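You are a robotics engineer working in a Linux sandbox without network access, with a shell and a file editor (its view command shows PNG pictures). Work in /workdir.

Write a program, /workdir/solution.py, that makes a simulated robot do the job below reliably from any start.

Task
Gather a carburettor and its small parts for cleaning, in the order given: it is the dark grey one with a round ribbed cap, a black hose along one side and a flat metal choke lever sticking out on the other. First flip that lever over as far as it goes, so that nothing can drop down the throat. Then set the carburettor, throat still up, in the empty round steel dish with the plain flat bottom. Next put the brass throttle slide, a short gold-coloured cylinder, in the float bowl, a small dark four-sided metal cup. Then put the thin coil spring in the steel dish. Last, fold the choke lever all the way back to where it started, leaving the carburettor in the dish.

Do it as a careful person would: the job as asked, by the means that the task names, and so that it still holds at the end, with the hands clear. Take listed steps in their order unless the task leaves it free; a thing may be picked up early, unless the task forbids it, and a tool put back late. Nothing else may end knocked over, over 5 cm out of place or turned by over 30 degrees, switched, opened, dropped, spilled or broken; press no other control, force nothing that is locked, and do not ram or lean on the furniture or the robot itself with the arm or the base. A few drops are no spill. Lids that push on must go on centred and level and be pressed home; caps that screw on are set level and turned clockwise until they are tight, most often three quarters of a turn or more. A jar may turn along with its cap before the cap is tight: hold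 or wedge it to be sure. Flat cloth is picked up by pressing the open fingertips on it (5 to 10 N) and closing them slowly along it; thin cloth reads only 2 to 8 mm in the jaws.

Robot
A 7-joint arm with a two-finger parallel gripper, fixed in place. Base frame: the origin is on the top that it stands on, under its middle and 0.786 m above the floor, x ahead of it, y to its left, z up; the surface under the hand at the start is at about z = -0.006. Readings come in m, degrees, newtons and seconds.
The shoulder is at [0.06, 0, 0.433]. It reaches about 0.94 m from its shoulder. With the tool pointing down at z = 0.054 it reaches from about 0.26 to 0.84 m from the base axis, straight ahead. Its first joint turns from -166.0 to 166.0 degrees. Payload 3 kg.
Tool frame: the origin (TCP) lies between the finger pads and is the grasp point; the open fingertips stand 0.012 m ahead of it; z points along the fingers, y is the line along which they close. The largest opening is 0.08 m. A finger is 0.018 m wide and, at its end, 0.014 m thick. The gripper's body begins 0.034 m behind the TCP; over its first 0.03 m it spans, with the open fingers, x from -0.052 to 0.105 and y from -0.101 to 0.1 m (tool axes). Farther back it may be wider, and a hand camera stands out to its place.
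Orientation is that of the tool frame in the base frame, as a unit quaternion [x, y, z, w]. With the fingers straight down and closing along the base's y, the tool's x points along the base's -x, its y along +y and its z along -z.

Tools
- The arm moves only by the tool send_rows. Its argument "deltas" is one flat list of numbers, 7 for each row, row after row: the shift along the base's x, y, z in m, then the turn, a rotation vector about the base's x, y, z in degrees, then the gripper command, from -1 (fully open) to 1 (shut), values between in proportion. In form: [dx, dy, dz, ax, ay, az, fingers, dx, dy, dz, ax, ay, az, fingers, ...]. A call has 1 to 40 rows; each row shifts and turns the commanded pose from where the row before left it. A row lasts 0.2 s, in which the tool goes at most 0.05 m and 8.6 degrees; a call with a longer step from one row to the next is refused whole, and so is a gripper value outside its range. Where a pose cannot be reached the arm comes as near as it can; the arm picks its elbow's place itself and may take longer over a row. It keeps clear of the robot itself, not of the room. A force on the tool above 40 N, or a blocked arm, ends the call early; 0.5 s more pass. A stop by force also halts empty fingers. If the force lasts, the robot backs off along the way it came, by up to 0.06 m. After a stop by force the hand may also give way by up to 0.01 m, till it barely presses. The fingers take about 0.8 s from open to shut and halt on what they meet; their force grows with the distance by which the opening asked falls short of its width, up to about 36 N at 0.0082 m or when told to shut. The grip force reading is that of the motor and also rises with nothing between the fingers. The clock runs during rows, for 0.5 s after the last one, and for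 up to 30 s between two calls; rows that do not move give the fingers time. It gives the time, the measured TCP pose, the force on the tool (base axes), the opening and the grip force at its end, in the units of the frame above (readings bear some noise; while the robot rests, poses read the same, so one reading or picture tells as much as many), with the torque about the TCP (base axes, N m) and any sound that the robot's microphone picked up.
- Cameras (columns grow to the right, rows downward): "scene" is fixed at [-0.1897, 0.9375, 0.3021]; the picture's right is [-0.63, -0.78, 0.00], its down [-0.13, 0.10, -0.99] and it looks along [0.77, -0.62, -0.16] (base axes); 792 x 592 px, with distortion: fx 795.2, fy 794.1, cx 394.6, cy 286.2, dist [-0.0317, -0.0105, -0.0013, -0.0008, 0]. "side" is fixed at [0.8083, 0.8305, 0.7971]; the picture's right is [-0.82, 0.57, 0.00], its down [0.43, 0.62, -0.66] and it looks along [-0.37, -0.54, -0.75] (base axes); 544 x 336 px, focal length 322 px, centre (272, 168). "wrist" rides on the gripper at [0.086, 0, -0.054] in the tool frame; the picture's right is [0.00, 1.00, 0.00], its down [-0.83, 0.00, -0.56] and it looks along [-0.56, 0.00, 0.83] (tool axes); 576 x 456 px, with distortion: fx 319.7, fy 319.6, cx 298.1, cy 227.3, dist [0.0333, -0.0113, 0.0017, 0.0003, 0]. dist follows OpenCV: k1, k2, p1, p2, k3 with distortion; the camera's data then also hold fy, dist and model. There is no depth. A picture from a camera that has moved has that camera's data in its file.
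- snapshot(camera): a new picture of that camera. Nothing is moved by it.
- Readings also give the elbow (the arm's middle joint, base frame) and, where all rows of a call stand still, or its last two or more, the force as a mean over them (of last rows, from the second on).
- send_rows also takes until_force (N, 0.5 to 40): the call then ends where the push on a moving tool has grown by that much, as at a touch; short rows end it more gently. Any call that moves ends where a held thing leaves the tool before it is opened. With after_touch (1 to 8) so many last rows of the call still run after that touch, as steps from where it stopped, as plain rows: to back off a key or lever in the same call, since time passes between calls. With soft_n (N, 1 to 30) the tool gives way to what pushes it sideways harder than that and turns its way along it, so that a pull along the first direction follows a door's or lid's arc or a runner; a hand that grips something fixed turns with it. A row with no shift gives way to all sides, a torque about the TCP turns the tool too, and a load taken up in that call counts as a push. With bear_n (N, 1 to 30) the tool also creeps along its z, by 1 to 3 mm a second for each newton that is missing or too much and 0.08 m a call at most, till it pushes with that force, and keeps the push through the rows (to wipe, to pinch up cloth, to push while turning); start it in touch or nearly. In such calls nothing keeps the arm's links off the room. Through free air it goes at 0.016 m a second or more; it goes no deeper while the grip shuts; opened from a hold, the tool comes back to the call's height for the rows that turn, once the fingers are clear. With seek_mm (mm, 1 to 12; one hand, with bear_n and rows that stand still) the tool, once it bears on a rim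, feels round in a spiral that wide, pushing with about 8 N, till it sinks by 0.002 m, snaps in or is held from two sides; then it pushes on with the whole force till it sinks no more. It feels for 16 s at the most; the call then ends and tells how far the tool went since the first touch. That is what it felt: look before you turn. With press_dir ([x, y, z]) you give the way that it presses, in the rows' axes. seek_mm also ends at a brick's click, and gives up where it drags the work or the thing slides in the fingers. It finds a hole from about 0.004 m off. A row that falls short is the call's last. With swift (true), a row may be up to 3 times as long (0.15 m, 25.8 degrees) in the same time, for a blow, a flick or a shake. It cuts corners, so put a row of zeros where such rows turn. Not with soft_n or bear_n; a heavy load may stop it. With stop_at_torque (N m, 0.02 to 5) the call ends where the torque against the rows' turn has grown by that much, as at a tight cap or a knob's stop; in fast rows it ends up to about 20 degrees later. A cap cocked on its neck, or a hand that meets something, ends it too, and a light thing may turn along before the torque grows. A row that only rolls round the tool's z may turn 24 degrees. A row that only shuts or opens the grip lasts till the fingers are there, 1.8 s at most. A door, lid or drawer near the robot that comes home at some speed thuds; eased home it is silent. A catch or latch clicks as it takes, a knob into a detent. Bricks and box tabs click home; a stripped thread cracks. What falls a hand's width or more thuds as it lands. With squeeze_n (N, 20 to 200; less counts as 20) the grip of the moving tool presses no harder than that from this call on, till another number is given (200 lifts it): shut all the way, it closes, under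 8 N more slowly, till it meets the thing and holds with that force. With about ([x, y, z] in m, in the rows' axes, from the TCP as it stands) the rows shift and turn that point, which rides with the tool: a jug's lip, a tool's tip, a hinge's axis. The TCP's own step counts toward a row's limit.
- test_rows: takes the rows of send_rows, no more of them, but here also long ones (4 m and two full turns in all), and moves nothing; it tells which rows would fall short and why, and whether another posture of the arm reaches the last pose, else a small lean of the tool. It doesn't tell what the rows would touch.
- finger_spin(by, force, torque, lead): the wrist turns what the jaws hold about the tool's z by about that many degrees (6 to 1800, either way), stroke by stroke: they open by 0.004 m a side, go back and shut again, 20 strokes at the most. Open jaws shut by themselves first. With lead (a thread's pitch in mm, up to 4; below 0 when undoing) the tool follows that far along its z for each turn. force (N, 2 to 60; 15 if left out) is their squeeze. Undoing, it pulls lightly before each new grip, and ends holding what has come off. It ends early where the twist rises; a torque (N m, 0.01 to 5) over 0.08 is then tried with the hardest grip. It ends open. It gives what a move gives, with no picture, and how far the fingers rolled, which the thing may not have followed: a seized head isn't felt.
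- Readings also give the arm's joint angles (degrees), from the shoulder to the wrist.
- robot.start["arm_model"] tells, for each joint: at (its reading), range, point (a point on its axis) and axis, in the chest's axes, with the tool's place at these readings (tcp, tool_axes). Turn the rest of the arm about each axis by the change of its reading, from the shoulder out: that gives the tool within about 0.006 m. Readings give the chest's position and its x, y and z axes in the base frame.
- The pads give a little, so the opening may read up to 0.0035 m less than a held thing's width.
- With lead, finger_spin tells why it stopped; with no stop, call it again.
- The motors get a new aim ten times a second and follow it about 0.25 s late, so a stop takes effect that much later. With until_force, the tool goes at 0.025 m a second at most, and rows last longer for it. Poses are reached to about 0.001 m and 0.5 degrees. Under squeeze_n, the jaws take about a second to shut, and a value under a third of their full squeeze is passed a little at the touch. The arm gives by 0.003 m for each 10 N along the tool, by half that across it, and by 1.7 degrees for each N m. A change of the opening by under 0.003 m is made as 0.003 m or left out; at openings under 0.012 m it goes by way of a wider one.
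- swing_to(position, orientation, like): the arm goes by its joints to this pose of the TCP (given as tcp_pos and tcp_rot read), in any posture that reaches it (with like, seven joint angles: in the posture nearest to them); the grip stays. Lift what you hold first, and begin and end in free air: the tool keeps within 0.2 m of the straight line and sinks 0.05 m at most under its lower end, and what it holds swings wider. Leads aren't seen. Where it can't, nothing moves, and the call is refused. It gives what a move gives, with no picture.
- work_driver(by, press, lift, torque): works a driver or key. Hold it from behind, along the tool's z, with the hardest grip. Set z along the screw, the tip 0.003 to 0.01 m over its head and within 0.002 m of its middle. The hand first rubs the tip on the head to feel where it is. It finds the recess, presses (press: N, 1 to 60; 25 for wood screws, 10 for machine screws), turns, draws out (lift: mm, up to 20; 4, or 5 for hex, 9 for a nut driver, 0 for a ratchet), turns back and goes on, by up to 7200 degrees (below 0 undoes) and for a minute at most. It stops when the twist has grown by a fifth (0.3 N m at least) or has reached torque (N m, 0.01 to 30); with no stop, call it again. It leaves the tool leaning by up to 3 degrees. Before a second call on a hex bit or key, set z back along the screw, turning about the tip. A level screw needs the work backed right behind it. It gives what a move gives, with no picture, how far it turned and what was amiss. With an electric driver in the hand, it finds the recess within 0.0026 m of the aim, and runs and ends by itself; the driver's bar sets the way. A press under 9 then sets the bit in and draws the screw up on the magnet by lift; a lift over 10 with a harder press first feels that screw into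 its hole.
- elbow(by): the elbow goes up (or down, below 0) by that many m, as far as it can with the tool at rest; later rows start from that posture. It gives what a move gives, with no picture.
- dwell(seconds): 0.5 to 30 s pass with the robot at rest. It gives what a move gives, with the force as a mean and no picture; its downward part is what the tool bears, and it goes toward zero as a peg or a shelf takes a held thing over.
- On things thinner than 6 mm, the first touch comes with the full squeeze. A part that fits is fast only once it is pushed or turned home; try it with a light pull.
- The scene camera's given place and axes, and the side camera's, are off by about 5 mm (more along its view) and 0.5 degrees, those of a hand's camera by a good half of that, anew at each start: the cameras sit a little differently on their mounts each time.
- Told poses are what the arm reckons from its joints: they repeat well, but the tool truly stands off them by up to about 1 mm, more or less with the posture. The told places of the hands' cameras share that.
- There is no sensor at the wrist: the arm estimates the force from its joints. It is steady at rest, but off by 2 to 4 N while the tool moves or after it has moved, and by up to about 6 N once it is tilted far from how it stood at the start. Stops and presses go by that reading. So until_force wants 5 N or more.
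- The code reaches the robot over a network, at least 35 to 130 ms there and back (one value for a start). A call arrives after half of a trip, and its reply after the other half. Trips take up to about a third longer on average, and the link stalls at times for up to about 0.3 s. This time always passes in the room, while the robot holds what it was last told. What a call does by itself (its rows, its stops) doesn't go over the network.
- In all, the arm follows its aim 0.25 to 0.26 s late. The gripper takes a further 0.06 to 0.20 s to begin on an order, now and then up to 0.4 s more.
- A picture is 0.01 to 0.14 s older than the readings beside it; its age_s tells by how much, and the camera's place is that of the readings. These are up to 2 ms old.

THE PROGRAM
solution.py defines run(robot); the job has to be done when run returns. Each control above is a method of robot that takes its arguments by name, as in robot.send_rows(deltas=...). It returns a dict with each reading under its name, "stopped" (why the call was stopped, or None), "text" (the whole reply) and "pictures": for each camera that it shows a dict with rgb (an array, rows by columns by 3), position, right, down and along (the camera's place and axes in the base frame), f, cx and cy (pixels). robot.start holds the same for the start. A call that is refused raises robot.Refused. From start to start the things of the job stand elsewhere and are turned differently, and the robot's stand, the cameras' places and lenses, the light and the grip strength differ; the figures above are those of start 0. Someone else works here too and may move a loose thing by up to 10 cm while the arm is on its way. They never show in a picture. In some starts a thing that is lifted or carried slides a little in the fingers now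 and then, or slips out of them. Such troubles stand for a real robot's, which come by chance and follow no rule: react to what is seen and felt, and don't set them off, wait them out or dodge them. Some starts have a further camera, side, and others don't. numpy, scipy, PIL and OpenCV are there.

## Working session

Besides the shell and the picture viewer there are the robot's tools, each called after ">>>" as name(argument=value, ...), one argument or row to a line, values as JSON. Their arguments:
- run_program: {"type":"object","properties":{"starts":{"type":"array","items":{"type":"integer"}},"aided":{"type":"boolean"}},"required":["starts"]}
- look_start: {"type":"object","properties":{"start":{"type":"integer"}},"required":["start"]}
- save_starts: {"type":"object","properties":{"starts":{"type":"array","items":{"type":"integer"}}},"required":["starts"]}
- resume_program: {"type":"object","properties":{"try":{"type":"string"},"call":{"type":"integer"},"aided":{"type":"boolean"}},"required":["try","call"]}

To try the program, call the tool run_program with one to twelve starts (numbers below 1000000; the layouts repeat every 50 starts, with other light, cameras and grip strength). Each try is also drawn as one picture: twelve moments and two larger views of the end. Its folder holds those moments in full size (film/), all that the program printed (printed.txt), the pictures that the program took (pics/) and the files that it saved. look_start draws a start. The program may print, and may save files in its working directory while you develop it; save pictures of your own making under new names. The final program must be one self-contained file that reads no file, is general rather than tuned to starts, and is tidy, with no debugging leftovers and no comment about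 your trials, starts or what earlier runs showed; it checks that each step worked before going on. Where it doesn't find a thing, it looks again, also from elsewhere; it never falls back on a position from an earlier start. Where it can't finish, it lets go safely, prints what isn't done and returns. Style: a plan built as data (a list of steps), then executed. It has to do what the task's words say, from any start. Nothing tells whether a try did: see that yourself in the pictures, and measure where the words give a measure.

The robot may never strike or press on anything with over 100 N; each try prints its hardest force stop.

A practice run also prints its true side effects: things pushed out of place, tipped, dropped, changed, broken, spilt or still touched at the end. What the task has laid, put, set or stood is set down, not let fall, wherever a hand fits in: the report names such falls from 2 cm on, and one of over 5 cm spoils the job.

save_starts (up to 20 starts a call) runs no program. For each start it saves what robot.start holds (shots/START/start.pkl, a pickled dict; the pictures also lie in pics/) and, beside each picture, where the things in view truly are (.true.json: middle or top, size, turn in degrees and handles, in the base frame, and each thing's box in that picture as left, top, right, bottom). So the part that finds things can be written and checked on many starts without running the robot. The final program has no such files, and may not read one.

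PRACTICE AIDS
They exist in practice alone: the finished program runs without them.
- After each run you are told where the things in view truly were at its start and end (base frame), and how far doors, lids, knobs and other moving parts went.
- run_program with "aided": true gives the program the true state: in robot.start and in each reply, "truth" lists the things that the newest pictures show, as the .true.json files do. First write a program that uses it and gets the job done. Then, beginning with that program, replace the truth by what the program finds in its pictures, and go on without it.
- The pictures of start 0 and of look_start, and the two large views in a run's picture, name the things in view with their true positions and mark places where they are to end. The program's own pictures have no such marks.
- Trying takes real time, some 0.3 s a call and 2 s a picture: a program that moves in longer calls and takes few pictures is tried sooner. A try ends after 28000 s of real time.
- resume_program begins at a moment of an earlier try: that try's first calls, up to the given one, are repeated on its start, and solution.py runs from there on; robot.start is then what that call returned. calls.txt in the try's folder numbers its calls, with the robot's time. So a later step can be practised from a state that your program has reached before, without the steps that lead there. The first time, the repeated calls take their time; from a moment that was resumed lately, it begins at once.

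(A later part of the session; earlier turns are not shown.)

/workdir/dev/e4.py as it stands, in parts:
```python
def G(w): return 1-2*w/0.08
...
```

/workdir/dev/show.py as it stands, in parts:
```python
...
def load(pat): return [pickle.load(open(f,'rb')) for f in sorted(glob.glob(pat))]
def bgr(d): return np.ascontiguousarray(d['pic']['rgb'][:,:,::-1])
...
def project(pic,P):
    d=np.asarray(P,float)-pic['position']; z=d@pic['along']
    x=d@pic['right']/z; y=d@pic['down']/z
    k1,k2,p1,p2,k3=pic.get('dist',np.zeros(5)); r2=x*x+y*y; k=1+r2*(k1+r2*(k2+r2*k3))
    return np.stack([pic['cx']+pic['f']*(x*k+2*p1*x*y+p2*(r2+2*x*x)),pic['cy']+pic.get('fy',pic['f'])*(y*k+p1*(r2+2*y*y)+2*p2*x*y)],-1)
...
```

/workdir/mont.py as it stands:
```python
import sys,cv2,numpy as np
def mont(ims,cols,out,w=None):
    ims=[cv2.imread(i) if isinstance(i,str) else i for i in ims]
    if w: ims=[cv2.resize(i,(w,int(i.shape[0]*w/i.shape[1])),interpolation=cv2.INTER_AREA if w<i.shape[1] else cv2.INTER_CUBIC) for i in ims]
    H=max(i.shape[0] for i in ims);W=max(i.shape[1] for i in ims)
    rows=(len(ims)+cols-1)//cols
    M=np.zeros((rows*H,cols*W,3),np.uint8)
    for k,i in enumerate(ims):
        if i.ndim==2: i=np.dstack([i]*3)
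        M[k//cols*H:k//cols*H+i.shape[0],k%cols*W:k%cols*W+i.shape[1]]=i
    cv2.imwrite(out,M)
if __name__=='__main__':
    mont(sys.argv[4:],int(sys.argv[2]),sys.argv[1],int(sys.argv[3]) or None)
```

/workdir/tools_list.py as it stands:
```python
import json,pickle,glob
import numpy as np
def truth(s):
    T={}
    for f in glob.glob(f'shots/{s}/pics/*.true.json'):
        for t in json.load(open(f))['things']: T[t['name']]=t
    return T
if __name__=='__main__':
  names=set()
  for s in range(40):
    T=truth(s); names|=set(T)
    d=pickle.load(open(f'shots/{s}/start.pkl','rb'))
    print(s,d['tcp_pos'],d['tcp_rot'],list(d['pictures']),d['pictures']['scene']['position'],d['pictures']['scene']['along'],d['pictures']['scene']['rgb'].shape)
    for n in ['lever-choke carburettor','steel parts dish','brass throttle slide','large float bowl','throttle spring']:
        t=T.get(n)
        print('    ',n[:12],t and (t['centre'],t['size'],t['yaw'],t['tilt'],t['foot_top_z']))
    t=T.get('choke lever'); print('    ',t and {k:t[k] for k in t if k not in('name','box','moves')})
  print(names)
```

>>> run_program(
  starts=[27,6,30,38],
  aided=true,
)

```text
start 27: the program ran to its end; ended at 92 s after 69 calls; force stops 0; side effects: float bowl tipped; float bowl was pushed out of place; throttle slide was dropped, not set down; picture: runs/006_start27/film.png
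truly, at the start (base frame, m): choke lever middle [0.358, 0.316, 0.049], turned to 0.0 degrees (shut 0.0, open 50.0); lever-choke carburettor middle [0.338, 0.351, 0.028], turned 88.0 degrees; steel parts dish middle [0.46, 0.185, 0.013], turned -60.0 degrees; brass throttle slide middle [0.241, 0.659, 0.0], turned 60.0 degrees; large float bowl middle [0.393, 0.46, 0.004], turned -76.0 degrees; throttle spring middle [0.277, 0.581, -0.003], turned 97.0 degrees; choke plate middle [0.332, 0.356, 0.049], turned to 0.0 degrees (shut 0.0, open 85.0); slide in the throat middle [0.341, 0.354, 0.024], slid to 0.0 (shut 0.0, open 0.001); idle screw middle [0.371, 0.38, 0.032], turned to 0.0 degrees (shut 0.0, open 720.0); ribbed carburettor cap middle [0.394, 0.351, 0.024], turned 88.0 degrees; paper offcut middle [0.094, 0.406, 0.016], its own corners [[0.129, 0.357, 0.008], [0.102, 0.453, -0.008], [0.078, 0.442, 0.012], [0.066, 0.367, 0.049]], 100% lying open; clutch pulley middle [0.041, 0.37, 0.013], turned 88.0 degrees; white wrapping paper middle [0.037, 0.285, 0.012], its own corners [[0.102, 0.215, -0.008], [0.129, 0.341, -0.001], [-0.007, 0.368, 0.033], [-0.042, 0.212, -0.002]], 100% lying open
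truly, at the end (base frame, m): choke lever middle [0.476, 0.161, 0.063], turned to 0.0 degrees (shut 0.0, open 50.0); lever-choke carburettor middle [0.459, 0.198, 0.042], turned 83.0 degrees; steel parts dish middle [0.456, 0.186, 0.013], turned -64.0 degrees; brass throttle slide middle [0.451, 0.127, 0.027], turned -30.0 degrees; large float bowl middle [0.448, 0.135, 0.038], turned 38.0 degrees; throttle spring middle [0.278, 0.581, -0.003], turned 97.0 degrees; choke plate middle [0.453, 0.203, 0.063], turned to 0.0 degrees (shut 0.0, open 85.0); ribbed carburettor cap middle [0.514, 0.193, 0.038], turned 83.0 degrees; idle screw middle [0.494, 0.224, 0.046], turned to 0.0 degrees (shut 0.0, open 720.0); wire brush middle [0.238, -0.045, 0.012], turned 91.0 degrees; small cleaning brush middle [0.171, -0.083, 0.0], turned 96.0 degrees
truly, parts that move: choke lever turns from 0 (shut) to 50 (open) degrees: 0 at the start, 0 to 50 on the way, 0 at the end; choke plate turns from 0 (shut) to 85 (open) degrees: 0 at the start, 0 to 85 on the way, 0 at the end; slide in the throat slides from 0 (shut) to 1 (open) mm: 0 at the start, 0 to 0 on the way, 0 at the end; idle screw turns from 0 (shut) to 720 (open) degrees: 0 at the start, 0 to 0 on the way, 0 at the end
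581, -0.003] 97.0 18 [-0.01, 0.004]
go [0.2768 0.5806 0.1465] err [-0.0001  0.0005  0.    ] F [0.5, 0.7, -1.3] open 0.0159 19.0 t 65.3
go [0.458  0.1403 0.1465] err [-0.0001 -0.0006  0.0002] F [-0.7, 1.2, -0.8] open 0.0159 19.7 t 68.5
go [0.458  0.1403 0.0865] err [-0.0006  0.0002 -0.0002] F [0.0, -0.3, -0.9] open 0.0159 19.8 t 69.5
STOP stopped in row 5: the force on the tool changed by as much as was asked; the commanded pose now lies on the row's line, as far along as the tool got
go [0.458  0.1403 0.0365] err [0.0002 0.0007 0.0416] F [-0.4, -0.4, -0.3] open 0.0161 19.6 t 71.1
    throttle spring [0.278, 0.581, -0.003] 97.0 18 [-0.01, 0.004]
go [0.4582 0.141  0.0801] err [-0.0002 -0.0001  0.0001] F [-0.4, 0.0, -0.9] open 0.0161 19.1 t 72.0
go [0.4582 0.141  0.0801] err [-0.0003 -0.0001 -0.0001] F [-0.4, 0.1, -0.8] open 0.0159 19.6 t 73.7
go [0.4582 0.141  0.1801] err [-0.0011 -0.0006  0.    ] F [-0.2, 0.6, -0.3] open 0.0159 19.1 t 76.3
    throttle spring [0.278, 0.581, -0.003] 97.0 18 [-0.01, 0.004]
   carb [0.455, 0.192, 0.042] 99.0 90 lever 50.0 [0.485, 0.182, 0.063] torque [0.15, -0.11, -0.05]
go [0.506  0.1578 0.116 ] err [0.     0.0005 0.    ] F [-0.8, 0.2, 0.6] open 0.022 0.0 t 80.2
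   carb [0.455, 0.192, 0.042] 99.0 90 lever 50.0 [0.484, 0.182, 0.063] torque [0.14, -0.2, 0.11]
go [0.506  0.1578 0.069 ] err [-0.0001  0.0008  0.0006] F [-0.4, -0.4, 0.7] open 0.022 0.1 t 81.9
go [0.506  0.1578 0.069 ] err [-0.0002  0.0006  0.0004] F [-0.9, -0.2, 0.6] open 0.0064 20.1 t 83.3
   carb [0.455, 0.192, 0.042] 99.0 90 lever 50.0 [0.484, 0.182, 0.063] torque [0.07, -0.02, 0.19]
33.0 [1.3, -1.2, 1.0] 0.0064
   carb [0.455, 0.192, 0.042] 98.0 90 lever 34.0 [0.484, 0.182, 0.063] torque [0.27, 0.0, 0.17]
16.0 [2.0, -1.4, -0.6] 0.0064
   carb [0.455, 0.192, 0.042] 99.0 90 lever 16.4 [0.485, 0.183, 0.063] torque [0.11, -0.08, 0.12]
-1.0 [3.5, -1.7, 0.5] 0.0064
   carb [0.455, 0.193, 0.042] 98.0 90 lever -0.0 [0.484, 0.183, 0.063] torque [0.2, -0.12, 0.11]
-18.0 [1.7, -4.8, 3.0] 0.0065
   carb [0.459, 0.199, 0.042] 83.0 90 lever -0.0 [0.484, 0.182, 0.063] torque [0.36, 0.02, 0.22]
go [0.4705 0.1535 0.069 ] err [ 0.0004 -0.0011  0.0009] F [0.4, -0.4, 0.8] open 0.0215 0.0 t 90.5
   carb [0.459, 0.198, 0.042] 83.0 90 lever 0.0 [0.484, 0.181, 0.063] torque [0.3, 0.08, 0.12]
go [0.4705 0.1535 0.139 ] err [-0.0012  0.0004  0.    ] F [0.6, -0.6, -0.5] open 0.0215 0.1 t 91.4
   carb [0.459, 0.198, 0.042] 83.0 90 lever 0.0 [0.484, 0.181, 0.063] torque [0.22, 0.11, -0.02]

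start 6: the program ran to its end; ended at 92 s after 69 calls; force stops 0; side effects: throttle spring was let fall 4 cm into its place; picture: runs/006_start6/film.png
truly, at the start (base frame, m): choke lever middle [0.483, 0.329, 0.047], turned to 0.0 degrees (shut 0.0, open 50.0); lever-choke carburettor middle [0.472, 0.29, 0.026], turned -137.0 degrees; steel parts dish middle [0.473, 0.512, 0.011], turned -122.0 degrees; brass throttle slide middle [0.579, 0.005, -0.001], turned 68.0 degrees; large float bowl middle [0.337, 0.355, 0.002], turned 104.0 degrees; throttle spring middle [0.509, 0.035, -0.004], turned 71.0 degrees; idle screw middle [0.429, 0.293, 0.03], turned to 0.0 degrees (shut 0.0, open 720.0); ribbed carburettor cap middle [0.433, 0.33, 0.022], turned -137.0 degrees; choke plate middle [0.474, 0.282, 0.047], turned to 0.0 degrees (shut 0.0, open 85.0)
truly, at the end (base frame, m): choke lever middle [0.478, 0.534, 0.061], turned to 0.0 degrees (shut 0.0, open 50.0); lever-choke carburettor middle [0.464, 0.496, 0.04], turned -141.0 degrees; steel parts dish middle [0.475, 0.503, 0.011], turned -136.0 degrees; brass throttle slide middle [0.337, 0.354, 0.003], turned 14.0 degrees; large float bowl middle [0.337, 0.355, 0.002], turned 104.0 degrees; throttle spring middle [0.507, 0.526, 0.009], turned 133.0 degrees; choke plate middle [0.465, 0.488, 0.061], turned to 0.0 degrees (shut 0.0, open 85.0); slide in the throat middle [0.46, 0.496, 0.036], slid to 0.0 (shut 0.0, open 0.001); ribbed carburettor cap middle [0.428, 0.538, 0.036], turned -141.0 degrees; idle screw middle [0.421, 0.501, 0.044], turned to 0.0 degrees (shut 0.0, open 720.0); wire brush middle [0.824, 0.498, 0.01], turned -134.0 degrees; small cleaning brush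 middle [0.898, 0.477, -0.001], turned -129.0 degrees
truly, parts that move: choke lever turns from 0 (shut) to 50 (open) degrees: 0 at the start, 0 to 50 on the way, 0 at the end; idle screw turns from 0 (shut) to 720 (open) degrees: 0 at the start, 0 to 0 on the way, 0 at the end; choke plate turns from 0 (shut) to 85 (open) degrees: 0 at the start, 0 to 85 on the way, 0 at the end; slide in the throat slides from 0 (shut) to 1 (open) mm: 0 at the start, 0 to 0 on the way, 0 at the end
0.1551] err [-0.0001 -0.0007  0.0005] F [1.2, -1.5, -0.3] open 0.0161 0.0 t 78.1
    throttle spring [0.501, 0.54, 0.009] 145.0 54 [0.002, 0.017]
   carb [0.468, 0.501, 0.04] -124.0 90 lever 50.0 [0.453, 0.528, 0.061] torque [0.12, 0.1, -0.16]
go [0.4541 0.56   0.114 ] err [ 0.0001 -0.0005  0.0007] F [2.1, -1.0, 1.2] open 0.022 0.1 t 80.5
   carb [0.468, 0.501, 0.04] -124.0 90 lever 50.0 [0.453, 0.528, 0.061] torque [0.21, 0.12, -0.06]
go [0.4541 0.56   0.067 ] err [ 0.0004 -0.0005  0.0014] F [2.3, -1.5, 0.1] open 0.022 0.1 t 82.0
go [0.4541 0.56   0.067 ] err [ 0.0004 -0.0005  0.0013] F [2.6, -1.4, 0.3] open 0.0062 42.0 t 83.4
   carb [0.468, 0.501, 0.04] -125.0 90 lever 49.8 [0.454, 0.529, 0.061] torque [0.25, 0.15, -0.12]
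33.0 [0.7, -0.9, 1.0] 0.0062
   carb [0.468, 0.501, 0.04] -125.0 90 lever 32.7 [0.454, 0.529, 0.061] torque [0.11, 0.04, -0.11]
16.0 [-1.0, 2.7, 3.4] 0.0062
   carb [0.468, 0.501, 0.04] -126.0 90 lever 15.5 [0.454, 0.529, 0.061] torque [-0.19, 0.02, -0.2]
-1.0 [1.4, 2.0, 2.4] 0.0062
   carb [0.468, 0.501, 0.04] -126.0 90 lever -0.0 [0.454, 0.529, 0.061] torque [0.01, 0.03, -0.11]
-18.0 [5.2, 0.2, 2.2] 0.0062
   carb [0.464, 0.495, 0.04] -141.0 90 lever -0.0 [0.457, 0.526, 0.061] torque [-0.13, 0.1, 0.12]
SHORT t: 91.0
tcp_pos: [0.4867, 0.5371, 0.0685]
tcp_rot: [-0.173, 0.985, 0.0, 0.0]
force: [0.5, 0.5, 0.5]
mean force: [0.7, 0.55, 0.43]
torque: [-0.09, 0.08, -0.06]
opening: 0.0223
grip_force: 0.0
joint angles: [49.8, 56.1, 2.0, 88.5, -2.8, 35.4, 33.2]
elbow: [0.2571, 0.2369, 0.541]
joints allow a turn about the tool's z of: [110.0, -270.0]
chest position: [-0.0001, -0.0, 0.4329]
chest axes: [[1.0, 0.0, 0.0], [0.0, 1.0, 0.0], [0.0, 0.0, 1.0]]
go [0.4831 0.5389 0.067 ] err [ 0.0036 -0.0018  0.0015] F [0.5, 0.5, 0.5] open 0.0223 0.0 t 91.0
   carb [0.464, 0.496, 0.04] -141.0 90 lever 0.0 [0.458, 0.526, 0.061] torque [-0.09, 0.08, -0.06]
SHORT t: 92.0
tcp_pos: [0.4827, 0.5381, 0.1374]
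tcp_rot: [-0.173, 0.985, 0.0, 0.0]
force: [2.1, -1.5, 0.0]
torque: [0.09, 0.15, -0.08]
opening: 0.0223
grip_force: 0.1
joint angles: [49.8, 47.1, 2.3, 93.3, -2.6, 39.6, 33.5]
elbow: [0.2432, 0.222, 0.588]
joints allow a turn about the tool's z of: [110.0, -270.0]
chest position: [-0.0001, -0.0, 0.4329]
chest axes: [[1.0, 0.0, 0.0], [0.0, 1.0, 0.0], [0.0, 0.0, 1.0]]
go [0.4867 0.5371 0.1385] err [-0.004   0.001  -0.0011] F [2.1, -1.5, 0.0] open 0.0223 0.1 t 92.0
   carb [0.464, 0.496, 0.04] -141.0 90 lever 0.0 [0.458, 0.526, 0.061] torque [0.09, 0.15, -0.08]

start 30: the program ran to its end; ended at 98 s after 69 calls; force stops 0; side effects: float bowl was pushed out of place; picture: runs/006_start30/film.png
truly, at the start (base frame, m): choke lever middle [0.355, 0.305, 0.057], turned to 0.0 degrees (shut 0.0, open 50.0); lever-choke carburettor middle [0.334, 0.339, 0.036], turned 90.0 degrees; steel parts dish middle [0.403, -0.028, 0.021], turned 99.0 degrees; brass throttle slide middle [0.284, 0.511, 0.008], turned 55.0 degrees; large float bowl middle [0.526, 0.414, 0.012], turned -149.0 degrees; throttle spring middle [0.397, 0.574, 0.005], turned 161.0 degrees; choke plate middle [0.328, 0.343, 0.057], turned to 0.0 degrees (shut 0.0, open 85.0); idle screw middle [0.366, 0.369, 0.04], turned to 0.0 degrees (shut 0.0, open 720.0); slide in the throat middle [0.337, 0.342, 0.032], slid to 0.0 (shut 0.0, open 0.001); ribbed carburettor cap middle [0.39, 0.341, 0.032], turned 90.0 degrees; paper offcut middle [0.088, 0.386, 0.023], its own corners [[0.125, 0.338, 0.016], [0.095, 0.434, 0.0], [0.071, 0.422, 0.019], [0.062, 0.346, 0.057]], 100% lying open; clutch pulley middle [0.036, 0.349, 0.021], turned 90.0 degrees; white wrapping paper middle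 [0.036, 0.264, 0.02], its own corners [[0.103, 0.196, 0.0], [0.125, 0.322, 0.006], [-0.011, 0.346, 0.041], [-0.041, 0.188, 0.006]], 100% lying open
truly, at the end (base frame, m): choke lever middle [0.418, -0.051, 0.071], turned to 0.0 degrees (shut 0.0, open 50.0); lever-choke carburettor middle [0.401, -0.014, 0.05], turned 84.0 degrees; steel parts dish middle [0.398, -0.027, 0.021], turned 92.0 degrees; brass throttle slide middle [0.395, -0.071, 0.022], turned 4.0 degrees; large float bowl middle [0.394, 0.564, 0.018], turned -110.0 degrees; throttle spring middle [0.4, 0.579, 0.005], turned 157.0 degrees; choke plate middle [0.394, -0.01, 0.071], turned to 0.0 degrees (shut 0.0, open 85.0); ribbed carburettor cap middle [0.456, -0.018, 0.046], turned 84.0 degrees; idle screw middle [0.435, 0.012, 0.054], turned to 0.0 degrees (shut 0.0, open 720.0); wire brush middle [0.246, -0.06, 0.02], turned 93.0 degrees; small cleaning brush middle [0.181, -0.1, 0.008], turned 98.0 degrees
truly, parts that move: choke lever turns from 0 (shut) to 50 (open) degrees: 0 at the start, 0 to 50 on the way, 0 at the end; choke plate turns from 0 (shut) to 85 (open) degrees: 0 at the start, 0 to 85 on the way, 0 at the end; idle screw turns from 0 (shut) to 720 (open) degrees: 0 at the start, 0 to 0 on the way, 0 at the end; slide in the throat slides from 0 (shut) to 1 (open) mm: 0 at the start, 0 to 0 on the way, -0 at the end
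.1553] err [ 0.0002 -0.0011 -0.0002] F [-1.8, 0.8, -2.3] open 0.0157 24.3 t 68.6
go [ 0.4035 -0.0727  0.1553] err [ 0.0003 -0.0017 -0.0001] F [-2.8, 1.0, -1.8] open 0.0157 24.1 t 73.3
go [ 0.4035 -0.0727  0.0953] err [ 0.0006 -0.0009 -0.0003] F [-1.4, 0.9, -2.1] open 0.0157 24.4 t 74.4
STOP stopped in row 9: the force on the tool changed by as much as was asked; the commanded pose now lies on the row's line, as far along as the tool got
go [ 0.4035 -0.0727  0.0453] err [ 0.0009 -0.0012  0.0304] F [1.1, 1.7, 0.7] open 0.0157 24.2 t 76.8
    throttle spring [0.4, 0.579, 0.005] 157.0 18 [-0.002, 0.011]
go [ 0.4044 -0.0739  0.0777] err [ 0.      0.0002 -0.0005] F [-1.1, 0.4, -0.6] open 0.0157 24.5 t 77.9
go [ 0.4044 -0.0739  0.0777] err [ 0.      0.0002 -0.0006] F [-1.0, 0.4, -0.3] open 0.0157 0.1 t 79.6
go [ 0.4044 -0.0739  0.1777] err [-0.0004  0.0005 -0.0003] F [-2.7, 0.8, -2.3] open 0.0157 0.0 t 82.4
    throttle spring [0.4, 0.579, 0.005] 157.0 18 [-0.002, 0.011]
   carb [0.399, -0.022, 0.05] 101.0 90 lever 50.0 [0.428, -0.03, 0.071] torque [-0.14, -0.22, 0.09]
go [ 0.4498 -0.0534  0.124 ] err [-0.0007  0.0008 -0.0016] F [0.3, 1.7, -0.6] open 0.0218 0.1 t 86.4
   carb [0.399, -0.022, 0.05] 101.0 90 lever 50.0 [0.428, -0.03, 0.071] torque [-0.06, 0.2, 0.03]
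go [ 0.4498 -0.0534  0.077 ] err [-0.0007  0.0006 -0.0012] F [-1.5, 0.9, -0.6] open 0.0218 0.0 t 88.0
go [ 0.4498 -0.0534  0.077 ] err [-0.0007  0.0006 -0.001 ] F [-1.5, 0.8, -0.4] open 0.0064 24.9 t 89.2
   carb [0.399, -0.022, 0.05] 101.0 90 lever 50.0 [0.428, -0.03, 0.071] torque [-0.09, -0.03, 0.25]
33.0 [-0.4, 1.4, -0.7] 0.0064
   carb [0.399, -0.021, 0.05] 100.0 90 lever 33.1 [0.429, -0.03, 0.071] torque [-0.06, -0.18, 0.01]
16.0 [1.2, -0.2, -0.7] 0.0064
   carb [0.399, -0.021, 0.05] 99.0 90 lever 17.8 [0.428, -0.031, 0.071] torque [-0.12, 0.16, 0.02]
-1.0 [1.3, -1.1, -0.9] 0.0064
   carb [0.399, -0.021, 0.05] 98.0 90 lever 0.7 [0.428, -0.031, 0.071] torque [-0.06, -0.08, 0.0]
-18.0 [-1.0, -2.9, 0.8] 0.0064
   carb [0.401, -0.014, 0.05] 84.0 90 lever -0.0 [0.427, -0.03, 0.071] torque [-0.05, 0.02, 0.03]
go [ 0.4145 -0.059   0.077 ] err [-0.0009 -0.0002 -0.0007] F [-1.4, 1.2, -1.2] open 0.0214 0.0 t 97.0
   carb [0.401, -0.014, 0.05] 84.0 90 lever 0.0 [0.426, -0.031, 0.071] torque [-0.07, 0.08, -0.05]
go [ 0.4145 -0.059   0.147 ] err [-0.0014  0.0009 -0.0012] F [0.3, 1.2, -1.8] open 0.0214 0.1 t 98.0
   carb [0.401, -0.014, 0.05] 84.0 90 lever 0.0 [0.426, -0.031, 0.071] torque [-0.18, 0.11, -0.01]

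start 38: the program ran to its end; ended at 100 s after 69 calls; force stops 0; side effects: throttle spring was let fall 5 cm into its place; picture: runs/006_start38/film.png
truly, at the start (base frame, m): choke lever middle [0.345, 0.393, 0.055], turned to 0.0 degrees (shut 0.0, open 50.0); lever-choke carburettor middle [0.323, 0.428, 0.034], turned 90.0 degrees; steel parts dish middle [0.488, 0.017, 0.019], turned 176.0 degrees; brass throttle slide middle [0.285, 0.328, 0.006], turned -25.0 degrees; large float bowl middle [0.283, 0.547, 0.01], turned -99.0 degrees; throttle spring middle [0.15, 0.622, 0.003], turned 71.0 degrees; ribbed carburettor cap middle [0.379, 0.43, 0.03], turned 90.0 degrees; idle screw middle [0.355, 0.458, 0.038], turned to 0.0 degrees (shut 0.0, open 720.0)
truly, at the end (base frame, m): choke lever middle [0.5, -0.005, 0.069], turned to 0.0 degrees (shut 0.0, open 50.0); lever-choke carburettor middle [0.483, 0.032, 0.048], turned 83.0 degrees; steel parts dish middle [0.48, 0.019, 0.019], turned 165.0 degrees; brass throttle slide middle [0.283, 0.542, 0.011], turned -9.0 degrees; large float bowl middle [0.283, 0.547, 0.01], turned -99.0 degrees; throttle spring middle [0.482, -0.007, 0.017], turned 19.0 degrees; choke plate middle [0.477, 0.037, 0.069], turned to 0.0 degrees (shut 0.0, open 85.0); ribbed carburettor cap middle [0.539, 0.027, 0.044], turned 83.0 degrees; idle screw middle [0.518, 0.058, 0.052], turned to 0.0 degrees (shut 0.0, open 720.0); wire brush middle [0.242, 0.027, 0.018], turned 93.0 degrees; small cleaning brush middle [0.177, -0.014, 0.006], turned 98.0 degrees
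truly, parts that move: choke lever turns from 0 (shut) to 50 (open) degrees: 0 at the start, 0 to 50 on the way, 0 at the end; idle screw turns from 0 (shut) to 720 (open) degrees: 0 at the start, 0 to 0 on the way, 0 at the end; choke plate turns from 0 (shut) to 85 (open) degrees: 85 at the start, 0 to 85 on the way, 0 at the end
0.1503 0.6213 0.132 ] err [-0.0005 -0.0004  0.    ] F [0.0, 0.1, 0.7] open 0.0095 22.9 t 72.1
go [ 0.4893 -0.0277  0.132 ] err [-0.0013 -0.0004 -0.0004] F [-0.7, 0.4, -0.4] open 0.0095 23.4 t 76.3
go [ 0.4893 -0.0277  0.072 ] err [-0.0009 -0.0005  0.0001] F [0.0, -0.4, -0.4] open 0.0095 23.3 t 77.5
STOP stopped in row 2: the force on the tool changed by as much as was asked; the commanded pose now lies on the row's line, as far along as the tool got
go [ 0.4893 -0.0277  0.022 ] err [-0.0007 -0.0009  0.0494] F [0.8, 0.4, -0.7] open 0.0095 22.7 t 78.6
    throttle spring [0.489, -0.028, 0.063] 12.0 1 [0.058, 0.069]
go [ 0.4886 -0.0286  0.0734] err [-0.0007  0.0004 -0.0004] F [0.5, -0.1, -1.0] open 0.0095 23.3 t 79.7
go [ 0.4886 -0.0286  0.0734] err [-0.0006  0.0004 -0.0004] F [0.1, 0.1, 0.0] open 0.0166 0.1 t 81.1
go [ 0.4886 -0.0286  0.1734] err [-0.0009  0.0006 -0.0003] F [-0.4, 0.1, -0.4] open 0.0166 0.2 t 83.9
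    throttle spring [0.494, -0.009, 0.017] 30.0 162 [0.01, 0.024]
   carb [0.484, 0.027, 0.048] 99.0 90 lever 50.0 [0.513, 0.017, 0.069] torque [-0.1, 0.0, -0.12]
go [ 0.534  -0.0072  0.122 ] err [-0.0009  0.0004  0.0001] F [-0.9, -0.2, -0.3] open 0.0225 0.2 t 87.8
   carb [0.484, 0.027, 0.048] 99.0 90 lever 50.0 [0.513, 0.017, 0.069] torque [-0.14, -0.23, 0.0]
go [ 0.534  -0.0072  0.075 ] err [-0.0008  0.0004  0.    ] F [-0.7, -0.5, -0.3] open 0.0225 0.0 t 89.5
go [ 0.534  -0.0072  0.075 ] err [-0.0008  0.0005  0.0002] F [0.3, -0.3, 0.1] open 0.0067 22.9 t 90.9
   carb [0.484, 0.026, 0.048] 98.0 90 lever 49.7 [0.513, 0.016, 0.069] torque [-0.02, -0.06, 0.03]
33.0 [0.1, 0.1, -0.2] 0.0067
   carb [0.484, 0.026, 0.048] 97.0 90 lever 35.0 [0.513, 0.016, 0.069] torque [0.01, 0.04, 0.15]
16.0 [3.0, -1.8, -0.3] 0.0067
   carb [0.484, 0.026, 0.048] 96.0 90 lever 18.7 [0.512, 0.015, 0.069] torque [0.05, 0.03, -0.05]
-1.0 [0.9, -0.6, -0.9] 0.0067
   carb [0.484, 0.027, 0.048] 96.0 90 lever -0.0 [0.512, 0.016, 0.069] torque [0.0, -0.13, -0.02]
-18.0 [-2.1, -4.5, 2.6] 0.0067
   carb [0.483, 0.032, 0.048] 83.0 90 lever -0.0 [0.509, 0.015, 0.069] torque [0.18, -0.07, 0.24]
go [ 0.4985 -0.0115  0.075 ] err [-0.0025 -0.0016  0.0003] F [0.8, -0.8, 0.3] open 0.0216 0.0 t 99.1
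   carb [0.483, 0.032, 0.048] 83.0 90 lever 0.0 [0.508, 0.015, 0.069] torque [0.16, 0.0, 0.12]
go [ 0.4985 -0.0115  0.145 ] err [-0.0015  0.0002 -0.0003] F [0.2, -0.9, -0.3] open 0.0216 0.1 t 100.1
   carb [0.483, 0.032, 0.048] 83.0 90 lever 0.0 [0.508, 0.015, 0.069] torque [0.01, 0.04, -0.1]
```

```bash
cd /workdir && for s in 27 6 38; do echo == $s; grep -A21 -m1 touch runs/006_start$s/printed.txt | cut -c1-130 | sed 's/stopped in row.*//' ; done; grep -B3 -A3 -m1 STOP runs/006_start27/printed.txt | cut -c1-130; python3 - <<'E'
import sys; sys.path.insert(0,'dev')
from show import *
D=load('runs/006_start6/*slide.pkl'); G=load('runs/006_start6/*spring.pkl')
mont([bgr(d) for d in [D[1],D[2],D[4],G[0],G[1],G[2]]],3,'v/a.png')
E
```

```text
== 27
touch 0.0127
go [0.2394 0.6596 0.0077] err [0.0001 0.0006 0.0002] F [0.9, -0.2, -0.7] open 0.035 0.1 t 41.9
go [0.2394 0.6596 0.0077] err [ 0.0001  0.0004 -0.0004] F [1.1, -0.4, -1.1] open 0.0163 20.6 t 43.4
    brass throttle slide [0.239, 0.66, 0.0] 60.0 1 [-0.008, 0.009]
go [0.2394 0.6596 0.1077] err [ 0.0002 -0.0001 -0.0003] F [-0.2, 0.0, -1.0] open 0.0163 20.1 t 45.0
go [0.393  0.46   0.1077] err [ 0.0001 -0.0003  0.0002] F [-0.4, 1.1, -0.6] open 0.0163 20.4 t 46.9
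go [0.393  0.46   0.0377] err [0.0004 0.0004 0.    ] F [-0.2, -0.2, -0.5] open 0.0163 19.8 t 47.8
    brass throttle slide [0.393, 0.46, 0.031] 14.0 1 [0.022, 0.039]
    large float bowl [0.393, 0.46, 0.004] -76.0 0 [-0.008, 0.016]
STOP 
go [0.393  0.46   0.0057] err [0.0006 0.0003 0.0093] F [-0.5, 1.6, -0.7] open 0.0163 20.2 t 51.2
    brass throttle slide [0.394, 0.46, 0.008] 14.0 1 [0.0, 0.017]
    large float bowl [0.393, 0.46, 0.004] -76.0 0 [-0.008, 0.016]
go [0.3936 0.4603 0.016 ] err [0.     0.0004 0.0001] F [-0.1, 1.4, -1.1] open 0.0163 19.8 t 52.0
go [0.3936 0.4603 0.016 ] err [-0.0001  0.0001  0.0006] F [-0.5, 1.0, -1.0] open 0.0186 0.0 t 53.2
    brass throttle slide [0.393, 0.46, 0.007] 14.0 3 [-0.002, 0.016]
    large float bowl [0.393, 0.46, 0.006] -76.0 0 [-0.006, 0.018]
go [0.3936 0.4603 0.116 ] err [-0.0006 -0.0003  0.0002] F [0.1, -0.6, -2.0] open 0.0186 0.1 t 55.8
    brass throttle slide [0.393, 0.46, 0.106] 14.0 3 [0.097, 0.115]
    large float bowl [0.393, 0.46, 0.105] -76.0 0 [0.093, 0.117]
go [0.277 0.581 0.112] err [-0.0004  0.0001  0.0004] F [1.0, -0.9, -1.9] open 0.0196 0.1 t 58.6
go [0.277 0.581 0.042] err [-0.0008  0.001  -0.0001] F [-0.6, -1.3, -0.7] open 0.0196 0.1 t 59.6
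== 6
touch 0.0125
go [0.5794 0.0047 0.0055] err [-0.0003 -0.0001  0.    ] F [1.9, -2.2, -0.1] open 0.035 0.0 t 41.0
go [0.5794 0.0047 0.0055] err [-0.0003 -0.0002 -0.0001] F [1.8, -2.3, -0.3] open 0.0158 42.6 t 42.3
    brass throttle slide [0.58, 0.005, -0.001] 68.0 7 [-0.011, 0.008]
go [0.5794 0.0047 0.1055] err [ 0.     -0.0009  0.0002] F [0.2, -2.4, -0.1] open 0.0158 41.7 t 44.0
go [0.337  0.355  0.1055] err [ 0.0004 -0.0016 -0.0005] F [0.8, -1.4, 1.5] open 0.0158 42.2 t 47.4
go [0.337  0.355  0.0355] err [ 0.0003 -0.0012 -0.0001] F [0.7, -0.8, -0.5] open 0.0158 42.0 t 48.4
    brass throttle slide [0.338, 0.354, 0.029] 14.0 6 [0.019, 0.038]
    large float bowl [0.337, 0.355, 0.002] 104.0 0 [-0.01, 0.014]
STOP 
go [0.337  0.355  0.0035] err [ 0.0008 -0.0009  0.0224] F [1.4, -1.8, 0.7] open 0.0158 42.2 t 50.2
    brass throttle slide [0.339, 0.354, 0.019] 14.0 6 [0.01, 0.029]
    large float bowl [0.337, 0.355, 0.002] 104.0 0 [-0.01, 0.014]
go [0.3378 0.3541 0.0269] err [-0.0009  0.0007  0.001 ] F [2.3, -0.9, 0.8] open 0.0158 41.7 t 51.8
go [0.3378 0.3541 0.0269] err [-0.0002  0.0001  0.0003] F [1.6, -0.9, 1.3] open 0.0189 0.1 t 52.9
    brass throttle slide [0.337, 0.354, 0.003] 14.0 37 [-0.009, 0.015]
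    large float bowl [0.337, 0.355, 0.002] 104.0 0 [-0.01, 0.014]
go [0.3378 0.3541 0.1269] err [-0.0012 -0.0003  0.0005] F [1.6, 0.3, -0.7] open 0.0189 0.2 t 55.5
    brass throttle slide [0.337, 0.354, 0.003] 14.0 37 [-0.009, 0.015]
    large float bowl [0.337, 0.355, 0.002] 104.0 0 [-0.01, 0.014]
go [0.509 0.035 0.11 ] err [-0.0007  0.0006  0.0005] F [1.7, -0.6, 0.7] open 0.0298 0.1 t 58.7
go [0.509 0.035 0.04 ] err [-0.0008 -0.0009  0.0006] F [0.6, -0.8, 0.5] open 0.0298 0.1 t 60.4
== 38
touch 0.0123
go [0.283  0.3293 0.0133] err [ 0.0007 -0.0011 -0.0003] F [-0.6, 0.2, 0.3] open 0.0349 0.1 t 45.2
go [0.283  0.3293 0.0133] err [ 0.0007 -0.001  -0.0004] F [-0.6, 0.1, 0.3] open 0.016 22.8 t 46.6
    brass throttle slide [0.285, 0.327, 0.006] -25.0 4 [-0.003, 0.015]
go [0.283  0.3293 0.1133] err [ 0.0005 -0.0012  0.0004] F [-0.3, -0.2, -1.5] open 0.016 22.9 t 48.3
go [0.283  0.547  0.1133] err [ 0.0017 -0.0015  0.0004] F [-0.8, -0.7, -0.3] open 0.016 22.9 t 50.8
go [0.283  0.547  0.0433] err [ 0.0008 -0.001  -0.0003] F [-0.1, 0.4, 0.0] open 0.016 22.6 t 52.6
    brass throttle slide [0.285, 0.546, 0.037] -9.0 4 [0.028, 0.046]
    large float bowl [0.283, 0.547, 0.01] -99.0 0 [-0.002, 0.022]
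STOP 
go [0.283  0.547  0.0113] err [ 0.0015 -0.0005  0.0247] F [0.6, 0.4, -1.1] open 0.016 23.4 t 54.8
    brass throttle slide [0.286, 0.546, 0.03] -9.0 4 [0.02, 0.039]
    large float bowl [0.283, 0.547, 0.01] -99.0 0 [-0.002, 0.022]
go [0.2845 0.5465 0.037 ] err [-0.0005 -0.0007 -0.0001] F [-0.1, 0.4, -1.6] open 0.016 22.9 t 55.8
go [0.2845 0.5465 0.037 ] err [-0.0006 -0.0007  0.0002] F [-0.1, 0.0, -0.4] open 0.0191 0.0 t 57.5
    brass throttle slide [0.283, 0.542, 0.011] -9.0 43 [-0.002, 0.023]
    large float bowl [0.283, 0.547, 0.01] -99.0 0 [-0.002, 0.022]
go [0.2845 0.5465 0.137 ] err [-0.0008 -0.0014 -0.0002] F [0.2, -0.4, -1.2] open 0.0191 0.1 t 60.3
    brass throttle slide [0.283, 0.542, 0.011] -9.0 43 [-0.002, 0.023]
    large float bowl [0.283, 0.547, 0.01] -99.0 0 [-0.002, 0.022]
go [0.15  0.622 0.118] err [-0.0004 -0.0005 -0.0006] F [1.1, -0.7, 0.2] open 0.0301 0.0 t 63.6
go [0.15  0.622 0.048] err [ 0.0001 -0.0007  0.0001] F [-0.2, 0.3, 0.0] open 0.0301 0.1 t 64.7
go [0.3888 0.3146 0.125 ] err [ 0.0007 -0.0002 -0.0004] F [-0.2, 0.3, 0.4] open 0.0223 0.0 t 13.9
   carb [0.337, 0.349, 0.028] 99.0 90 lever 50.0 [0.367, 0.339, 0.049] torque [0.12, 0.05, 0.15]
go [0.3295 0.3514 0.112 ] err [0.001  0.0004 0.    ] F [0.0, 0.5, -0.2] open 0.0453 0.0 t 15.7
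STOP stopped in row 14: the force on the tool changed by as much as was asked; the commanded pose now lies on the row's line, as f
go [0.3295 0.3514 0.052 ] err [0.0014 0.0011 0.0119] F [-0.9, 0.1, 0.6] open 0.0453 0.0 t 19.1
go [0.3309 0.3525 0.0649] err [-0.0005 -0.0013  0.    ] F [-0.3, 0.3, -0.5] open 0.0453 0.1 t 19.9
go [0.3309 0.3525 0.0649] err [-0.0004 -0.0012  0.    ] F [0.2, 0.6, -0.2] open 0.031 20.2 t 21.2
```

View /workdir/v/a.png

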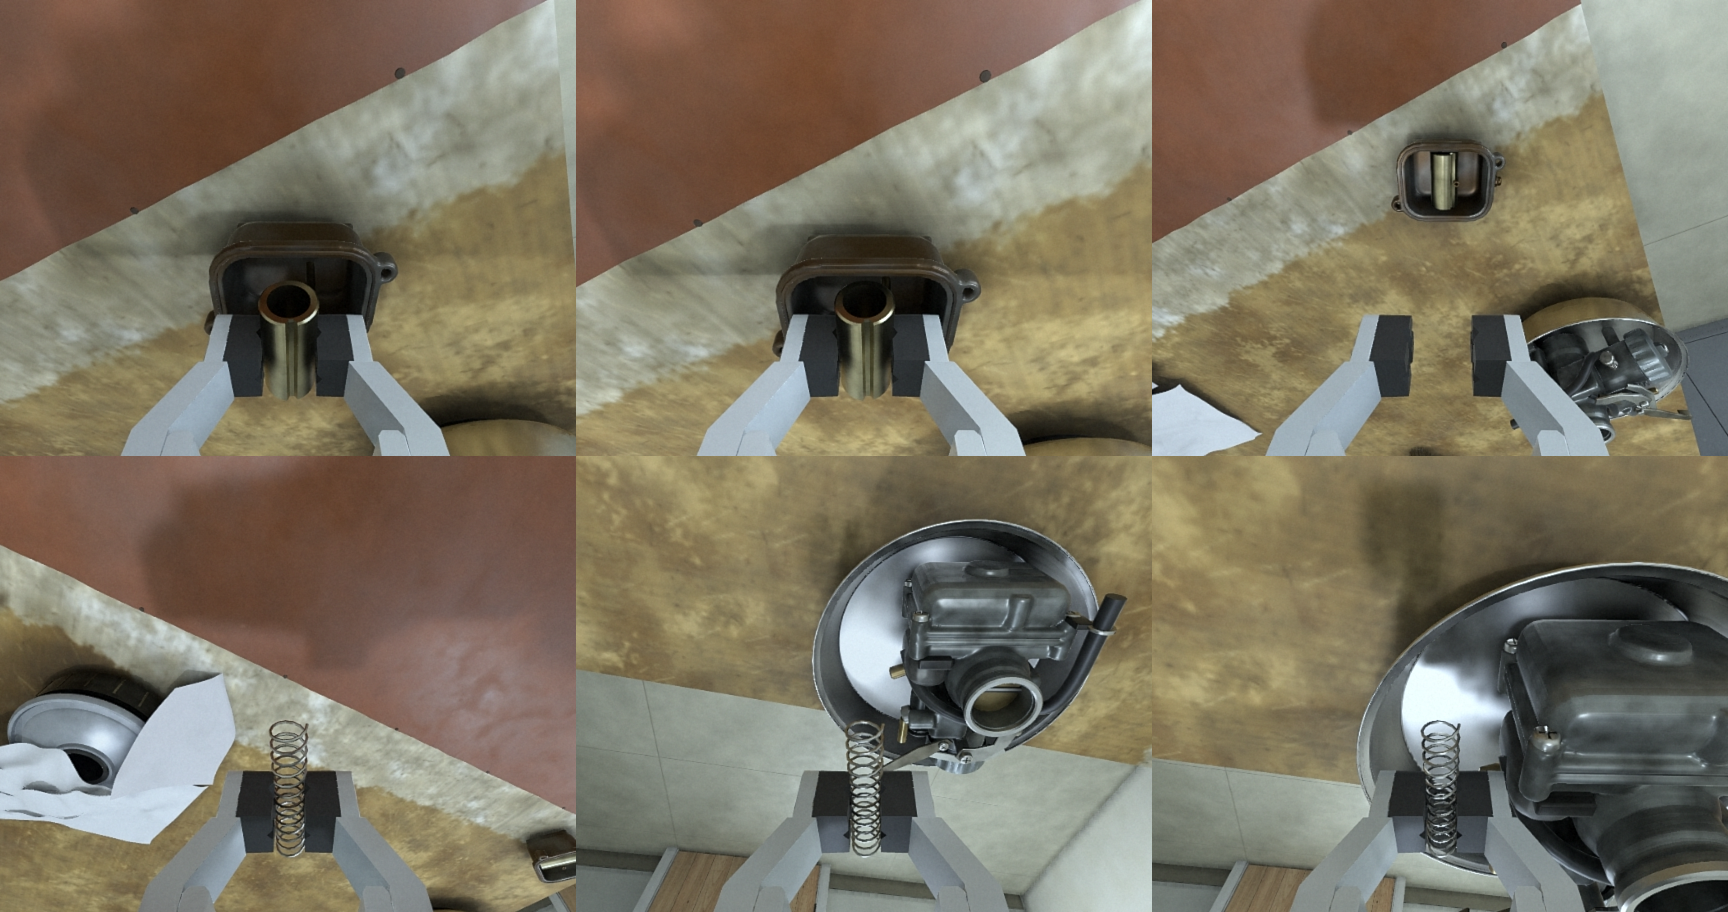

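```bash
cd /workdir && python3 - <<'E'
import sys; sys.path.insert(0,'dev')
from show import *
from tools_list import truth
from scipy.spatial.transform import Rotation as Rot
ims=[]
for s in range(12):
    d=pickle.load(open(f'shots/{s}/start.pkl','rb')); p=d['pictures']['wrist']; R=Rot.from_quat(d['tcp_rot']); t=np.array(d['tcp_pos'])
    print(s,np.round(R.inv().apply(p['position']-t)*1000,1),np.round(R.inv().apply(p['along']),3),np.round(R.inv().apply(p['right']),3),p['f'],p['cx'],p['cy'],p['dist'][:2],p['rgb'].shape)
    Y,Z=np.meshgrid(np.arange(-0.07,0.07,0.00025),np.arange(0.02,-0.02,-0.00025))
    P=R.apply(np.stack([np.full(Y.size,0.009),Y.ravel(),Z.ravel()],-1))+t
    uv=project(p,P).reshape(*Y.shape,2).astype(np.float32)
    im=cv2.remap(p['rgb'][:,:,::-1].copy(),uv[...,0],uv[...,1],1)
    for y in (-0.054,-0.04,0.04,0.054): im[:,int((y+0.07)/0.00025)]=(0,0,255)
    im[32]=(0,0,255); ims.append(im)
W=np.full((640,1120,3),255,np.uint8)
cols={'lever-choke carburettor':(0,0,0),'steel parts dish':(255,0,0),'brass throttle slide':(0,200,200),'large float bowl':(0,0,200),'throttle spring':(0,160,0)}
for s in range(40):
    T=truth(s); ref=T['clutch pulley'] if 'clutch pulley' in T else None
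    if ref is None: continue
    Ri=Rot.from_euler('z',-ref['yaw'],degrees=True)
    def px(c):
        q=Ri.apply(np.array(c)-ref['centre']); return int(480+q[0]*600),int(240-q[1]*600)
    for n,t in T.items():
        cv2.circle(W,px(t['centre']),3 if n in cols else 2,cols.get(n,(170,170,170)),-1)
        if n not in cols and s<8 and 'choke' not in n and 'screw' not in n and 'cap' not in n and 'throat' not in n: cv2.putText(W,n,px(t['centre']),0,0.35,(120,120,120))
    cv2.arrowedLine(W,px([0,0,0]),px([0.06,0,0]),(200,0,200),1)
    d=pickle.load(open(f'shots/{s}/start.pkl','rb')); cv2.drawMarker(W,px(d['tcp_pos']),(200,0,200),markerSize=5)
mont(ims,3,'v/a.png'); cv2.imwrite('v/b.png',W)
E
```

```text
0 [ 86.4  -2.  -53.7] [-0.561  0.002  0.828] [ 0.002  1.    -0.001] 319.7 298.1 227.3 [ 0.0333 -0.0113] (456, 576, 3)
1 [ 86.4  -2.  -53.5] [-0.563  0.001  0.827] [ 0.001  1.    -0.001] 319.7 298.1 227.3 [ 0.0333 -0.0113] (456, 576, 3)
2 [ 86.4  -1.8 -53.2] [-0.561 -0.     0.828] [-0.  1.  0.] 319.7 298.1 227.3 [ 0.0333 -0.0113] (456, 576, 3)
3 [ 86.3  -1.9 -53.8] [-0.562 -0.     0.827] [0.002 1.    0.002] 319.7 298.1 227.3 [ 0.0333 -0.0113] (456, 576, 3)
4 [ 86.3  -1.9 -53.9] [-0.564 -0.001  0.826] [-0.001  1.     0.   ] 319.7 298.1 227.3 [ 0.0333 -0.0113] (456, 576, 3)
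5 [ 86.3  -1.7 -53.7] [-0.563 -0.     0.826] [-0.001  1.    -0.   ] 319.7 298.1 227.3 [ 0.0333 -0.0113] (456, 576, 3)
6 [ 86.1  -2.  -53.8] [-0.561  0.002  0.828] [ 0.001  1.    -0.001] 319.7 298.1 227.3 [ 0.0333 -0.0113] (456, 576, 3)
7 [ 86.2  -1.7 -53.7] [-0.561 -0.001  0.828] [0.    1.    0.001] 319.7 298.1 227.3 [ 0.0333 -0.0113] (456, 576, 3)
8 [ 86.5  -1.6 -53.9] [-0.562  0.001  0.827] [-0.001  1.    -0.002] 319.7 298.1 227.3 [ 0.0333 -0.0113] (456, 576, 3)
9 [ 86.2  -2.  -53.7] [-0.561 -0.     0.828] [-0.  1.  0.] 319.7 298.1 227.3 [ 0.0333 -0.0113] (456, 576, 3)
10 [ 86.3  -2.1 -53.8] [-0.562  0.002  0.827] [ 0.002  1.    -0.   ] 319.7 298.1 227.3 [ 0.0333 -0.0113] (456, 576, 3)
11 [ 86.4  -1.8 -53.4] [-0.562  0.     0.827] [-0.001  1.    -0.001] 319.7 298.1 227.3 [ 0.0333 -0.0113] (456, 576, 3)
```

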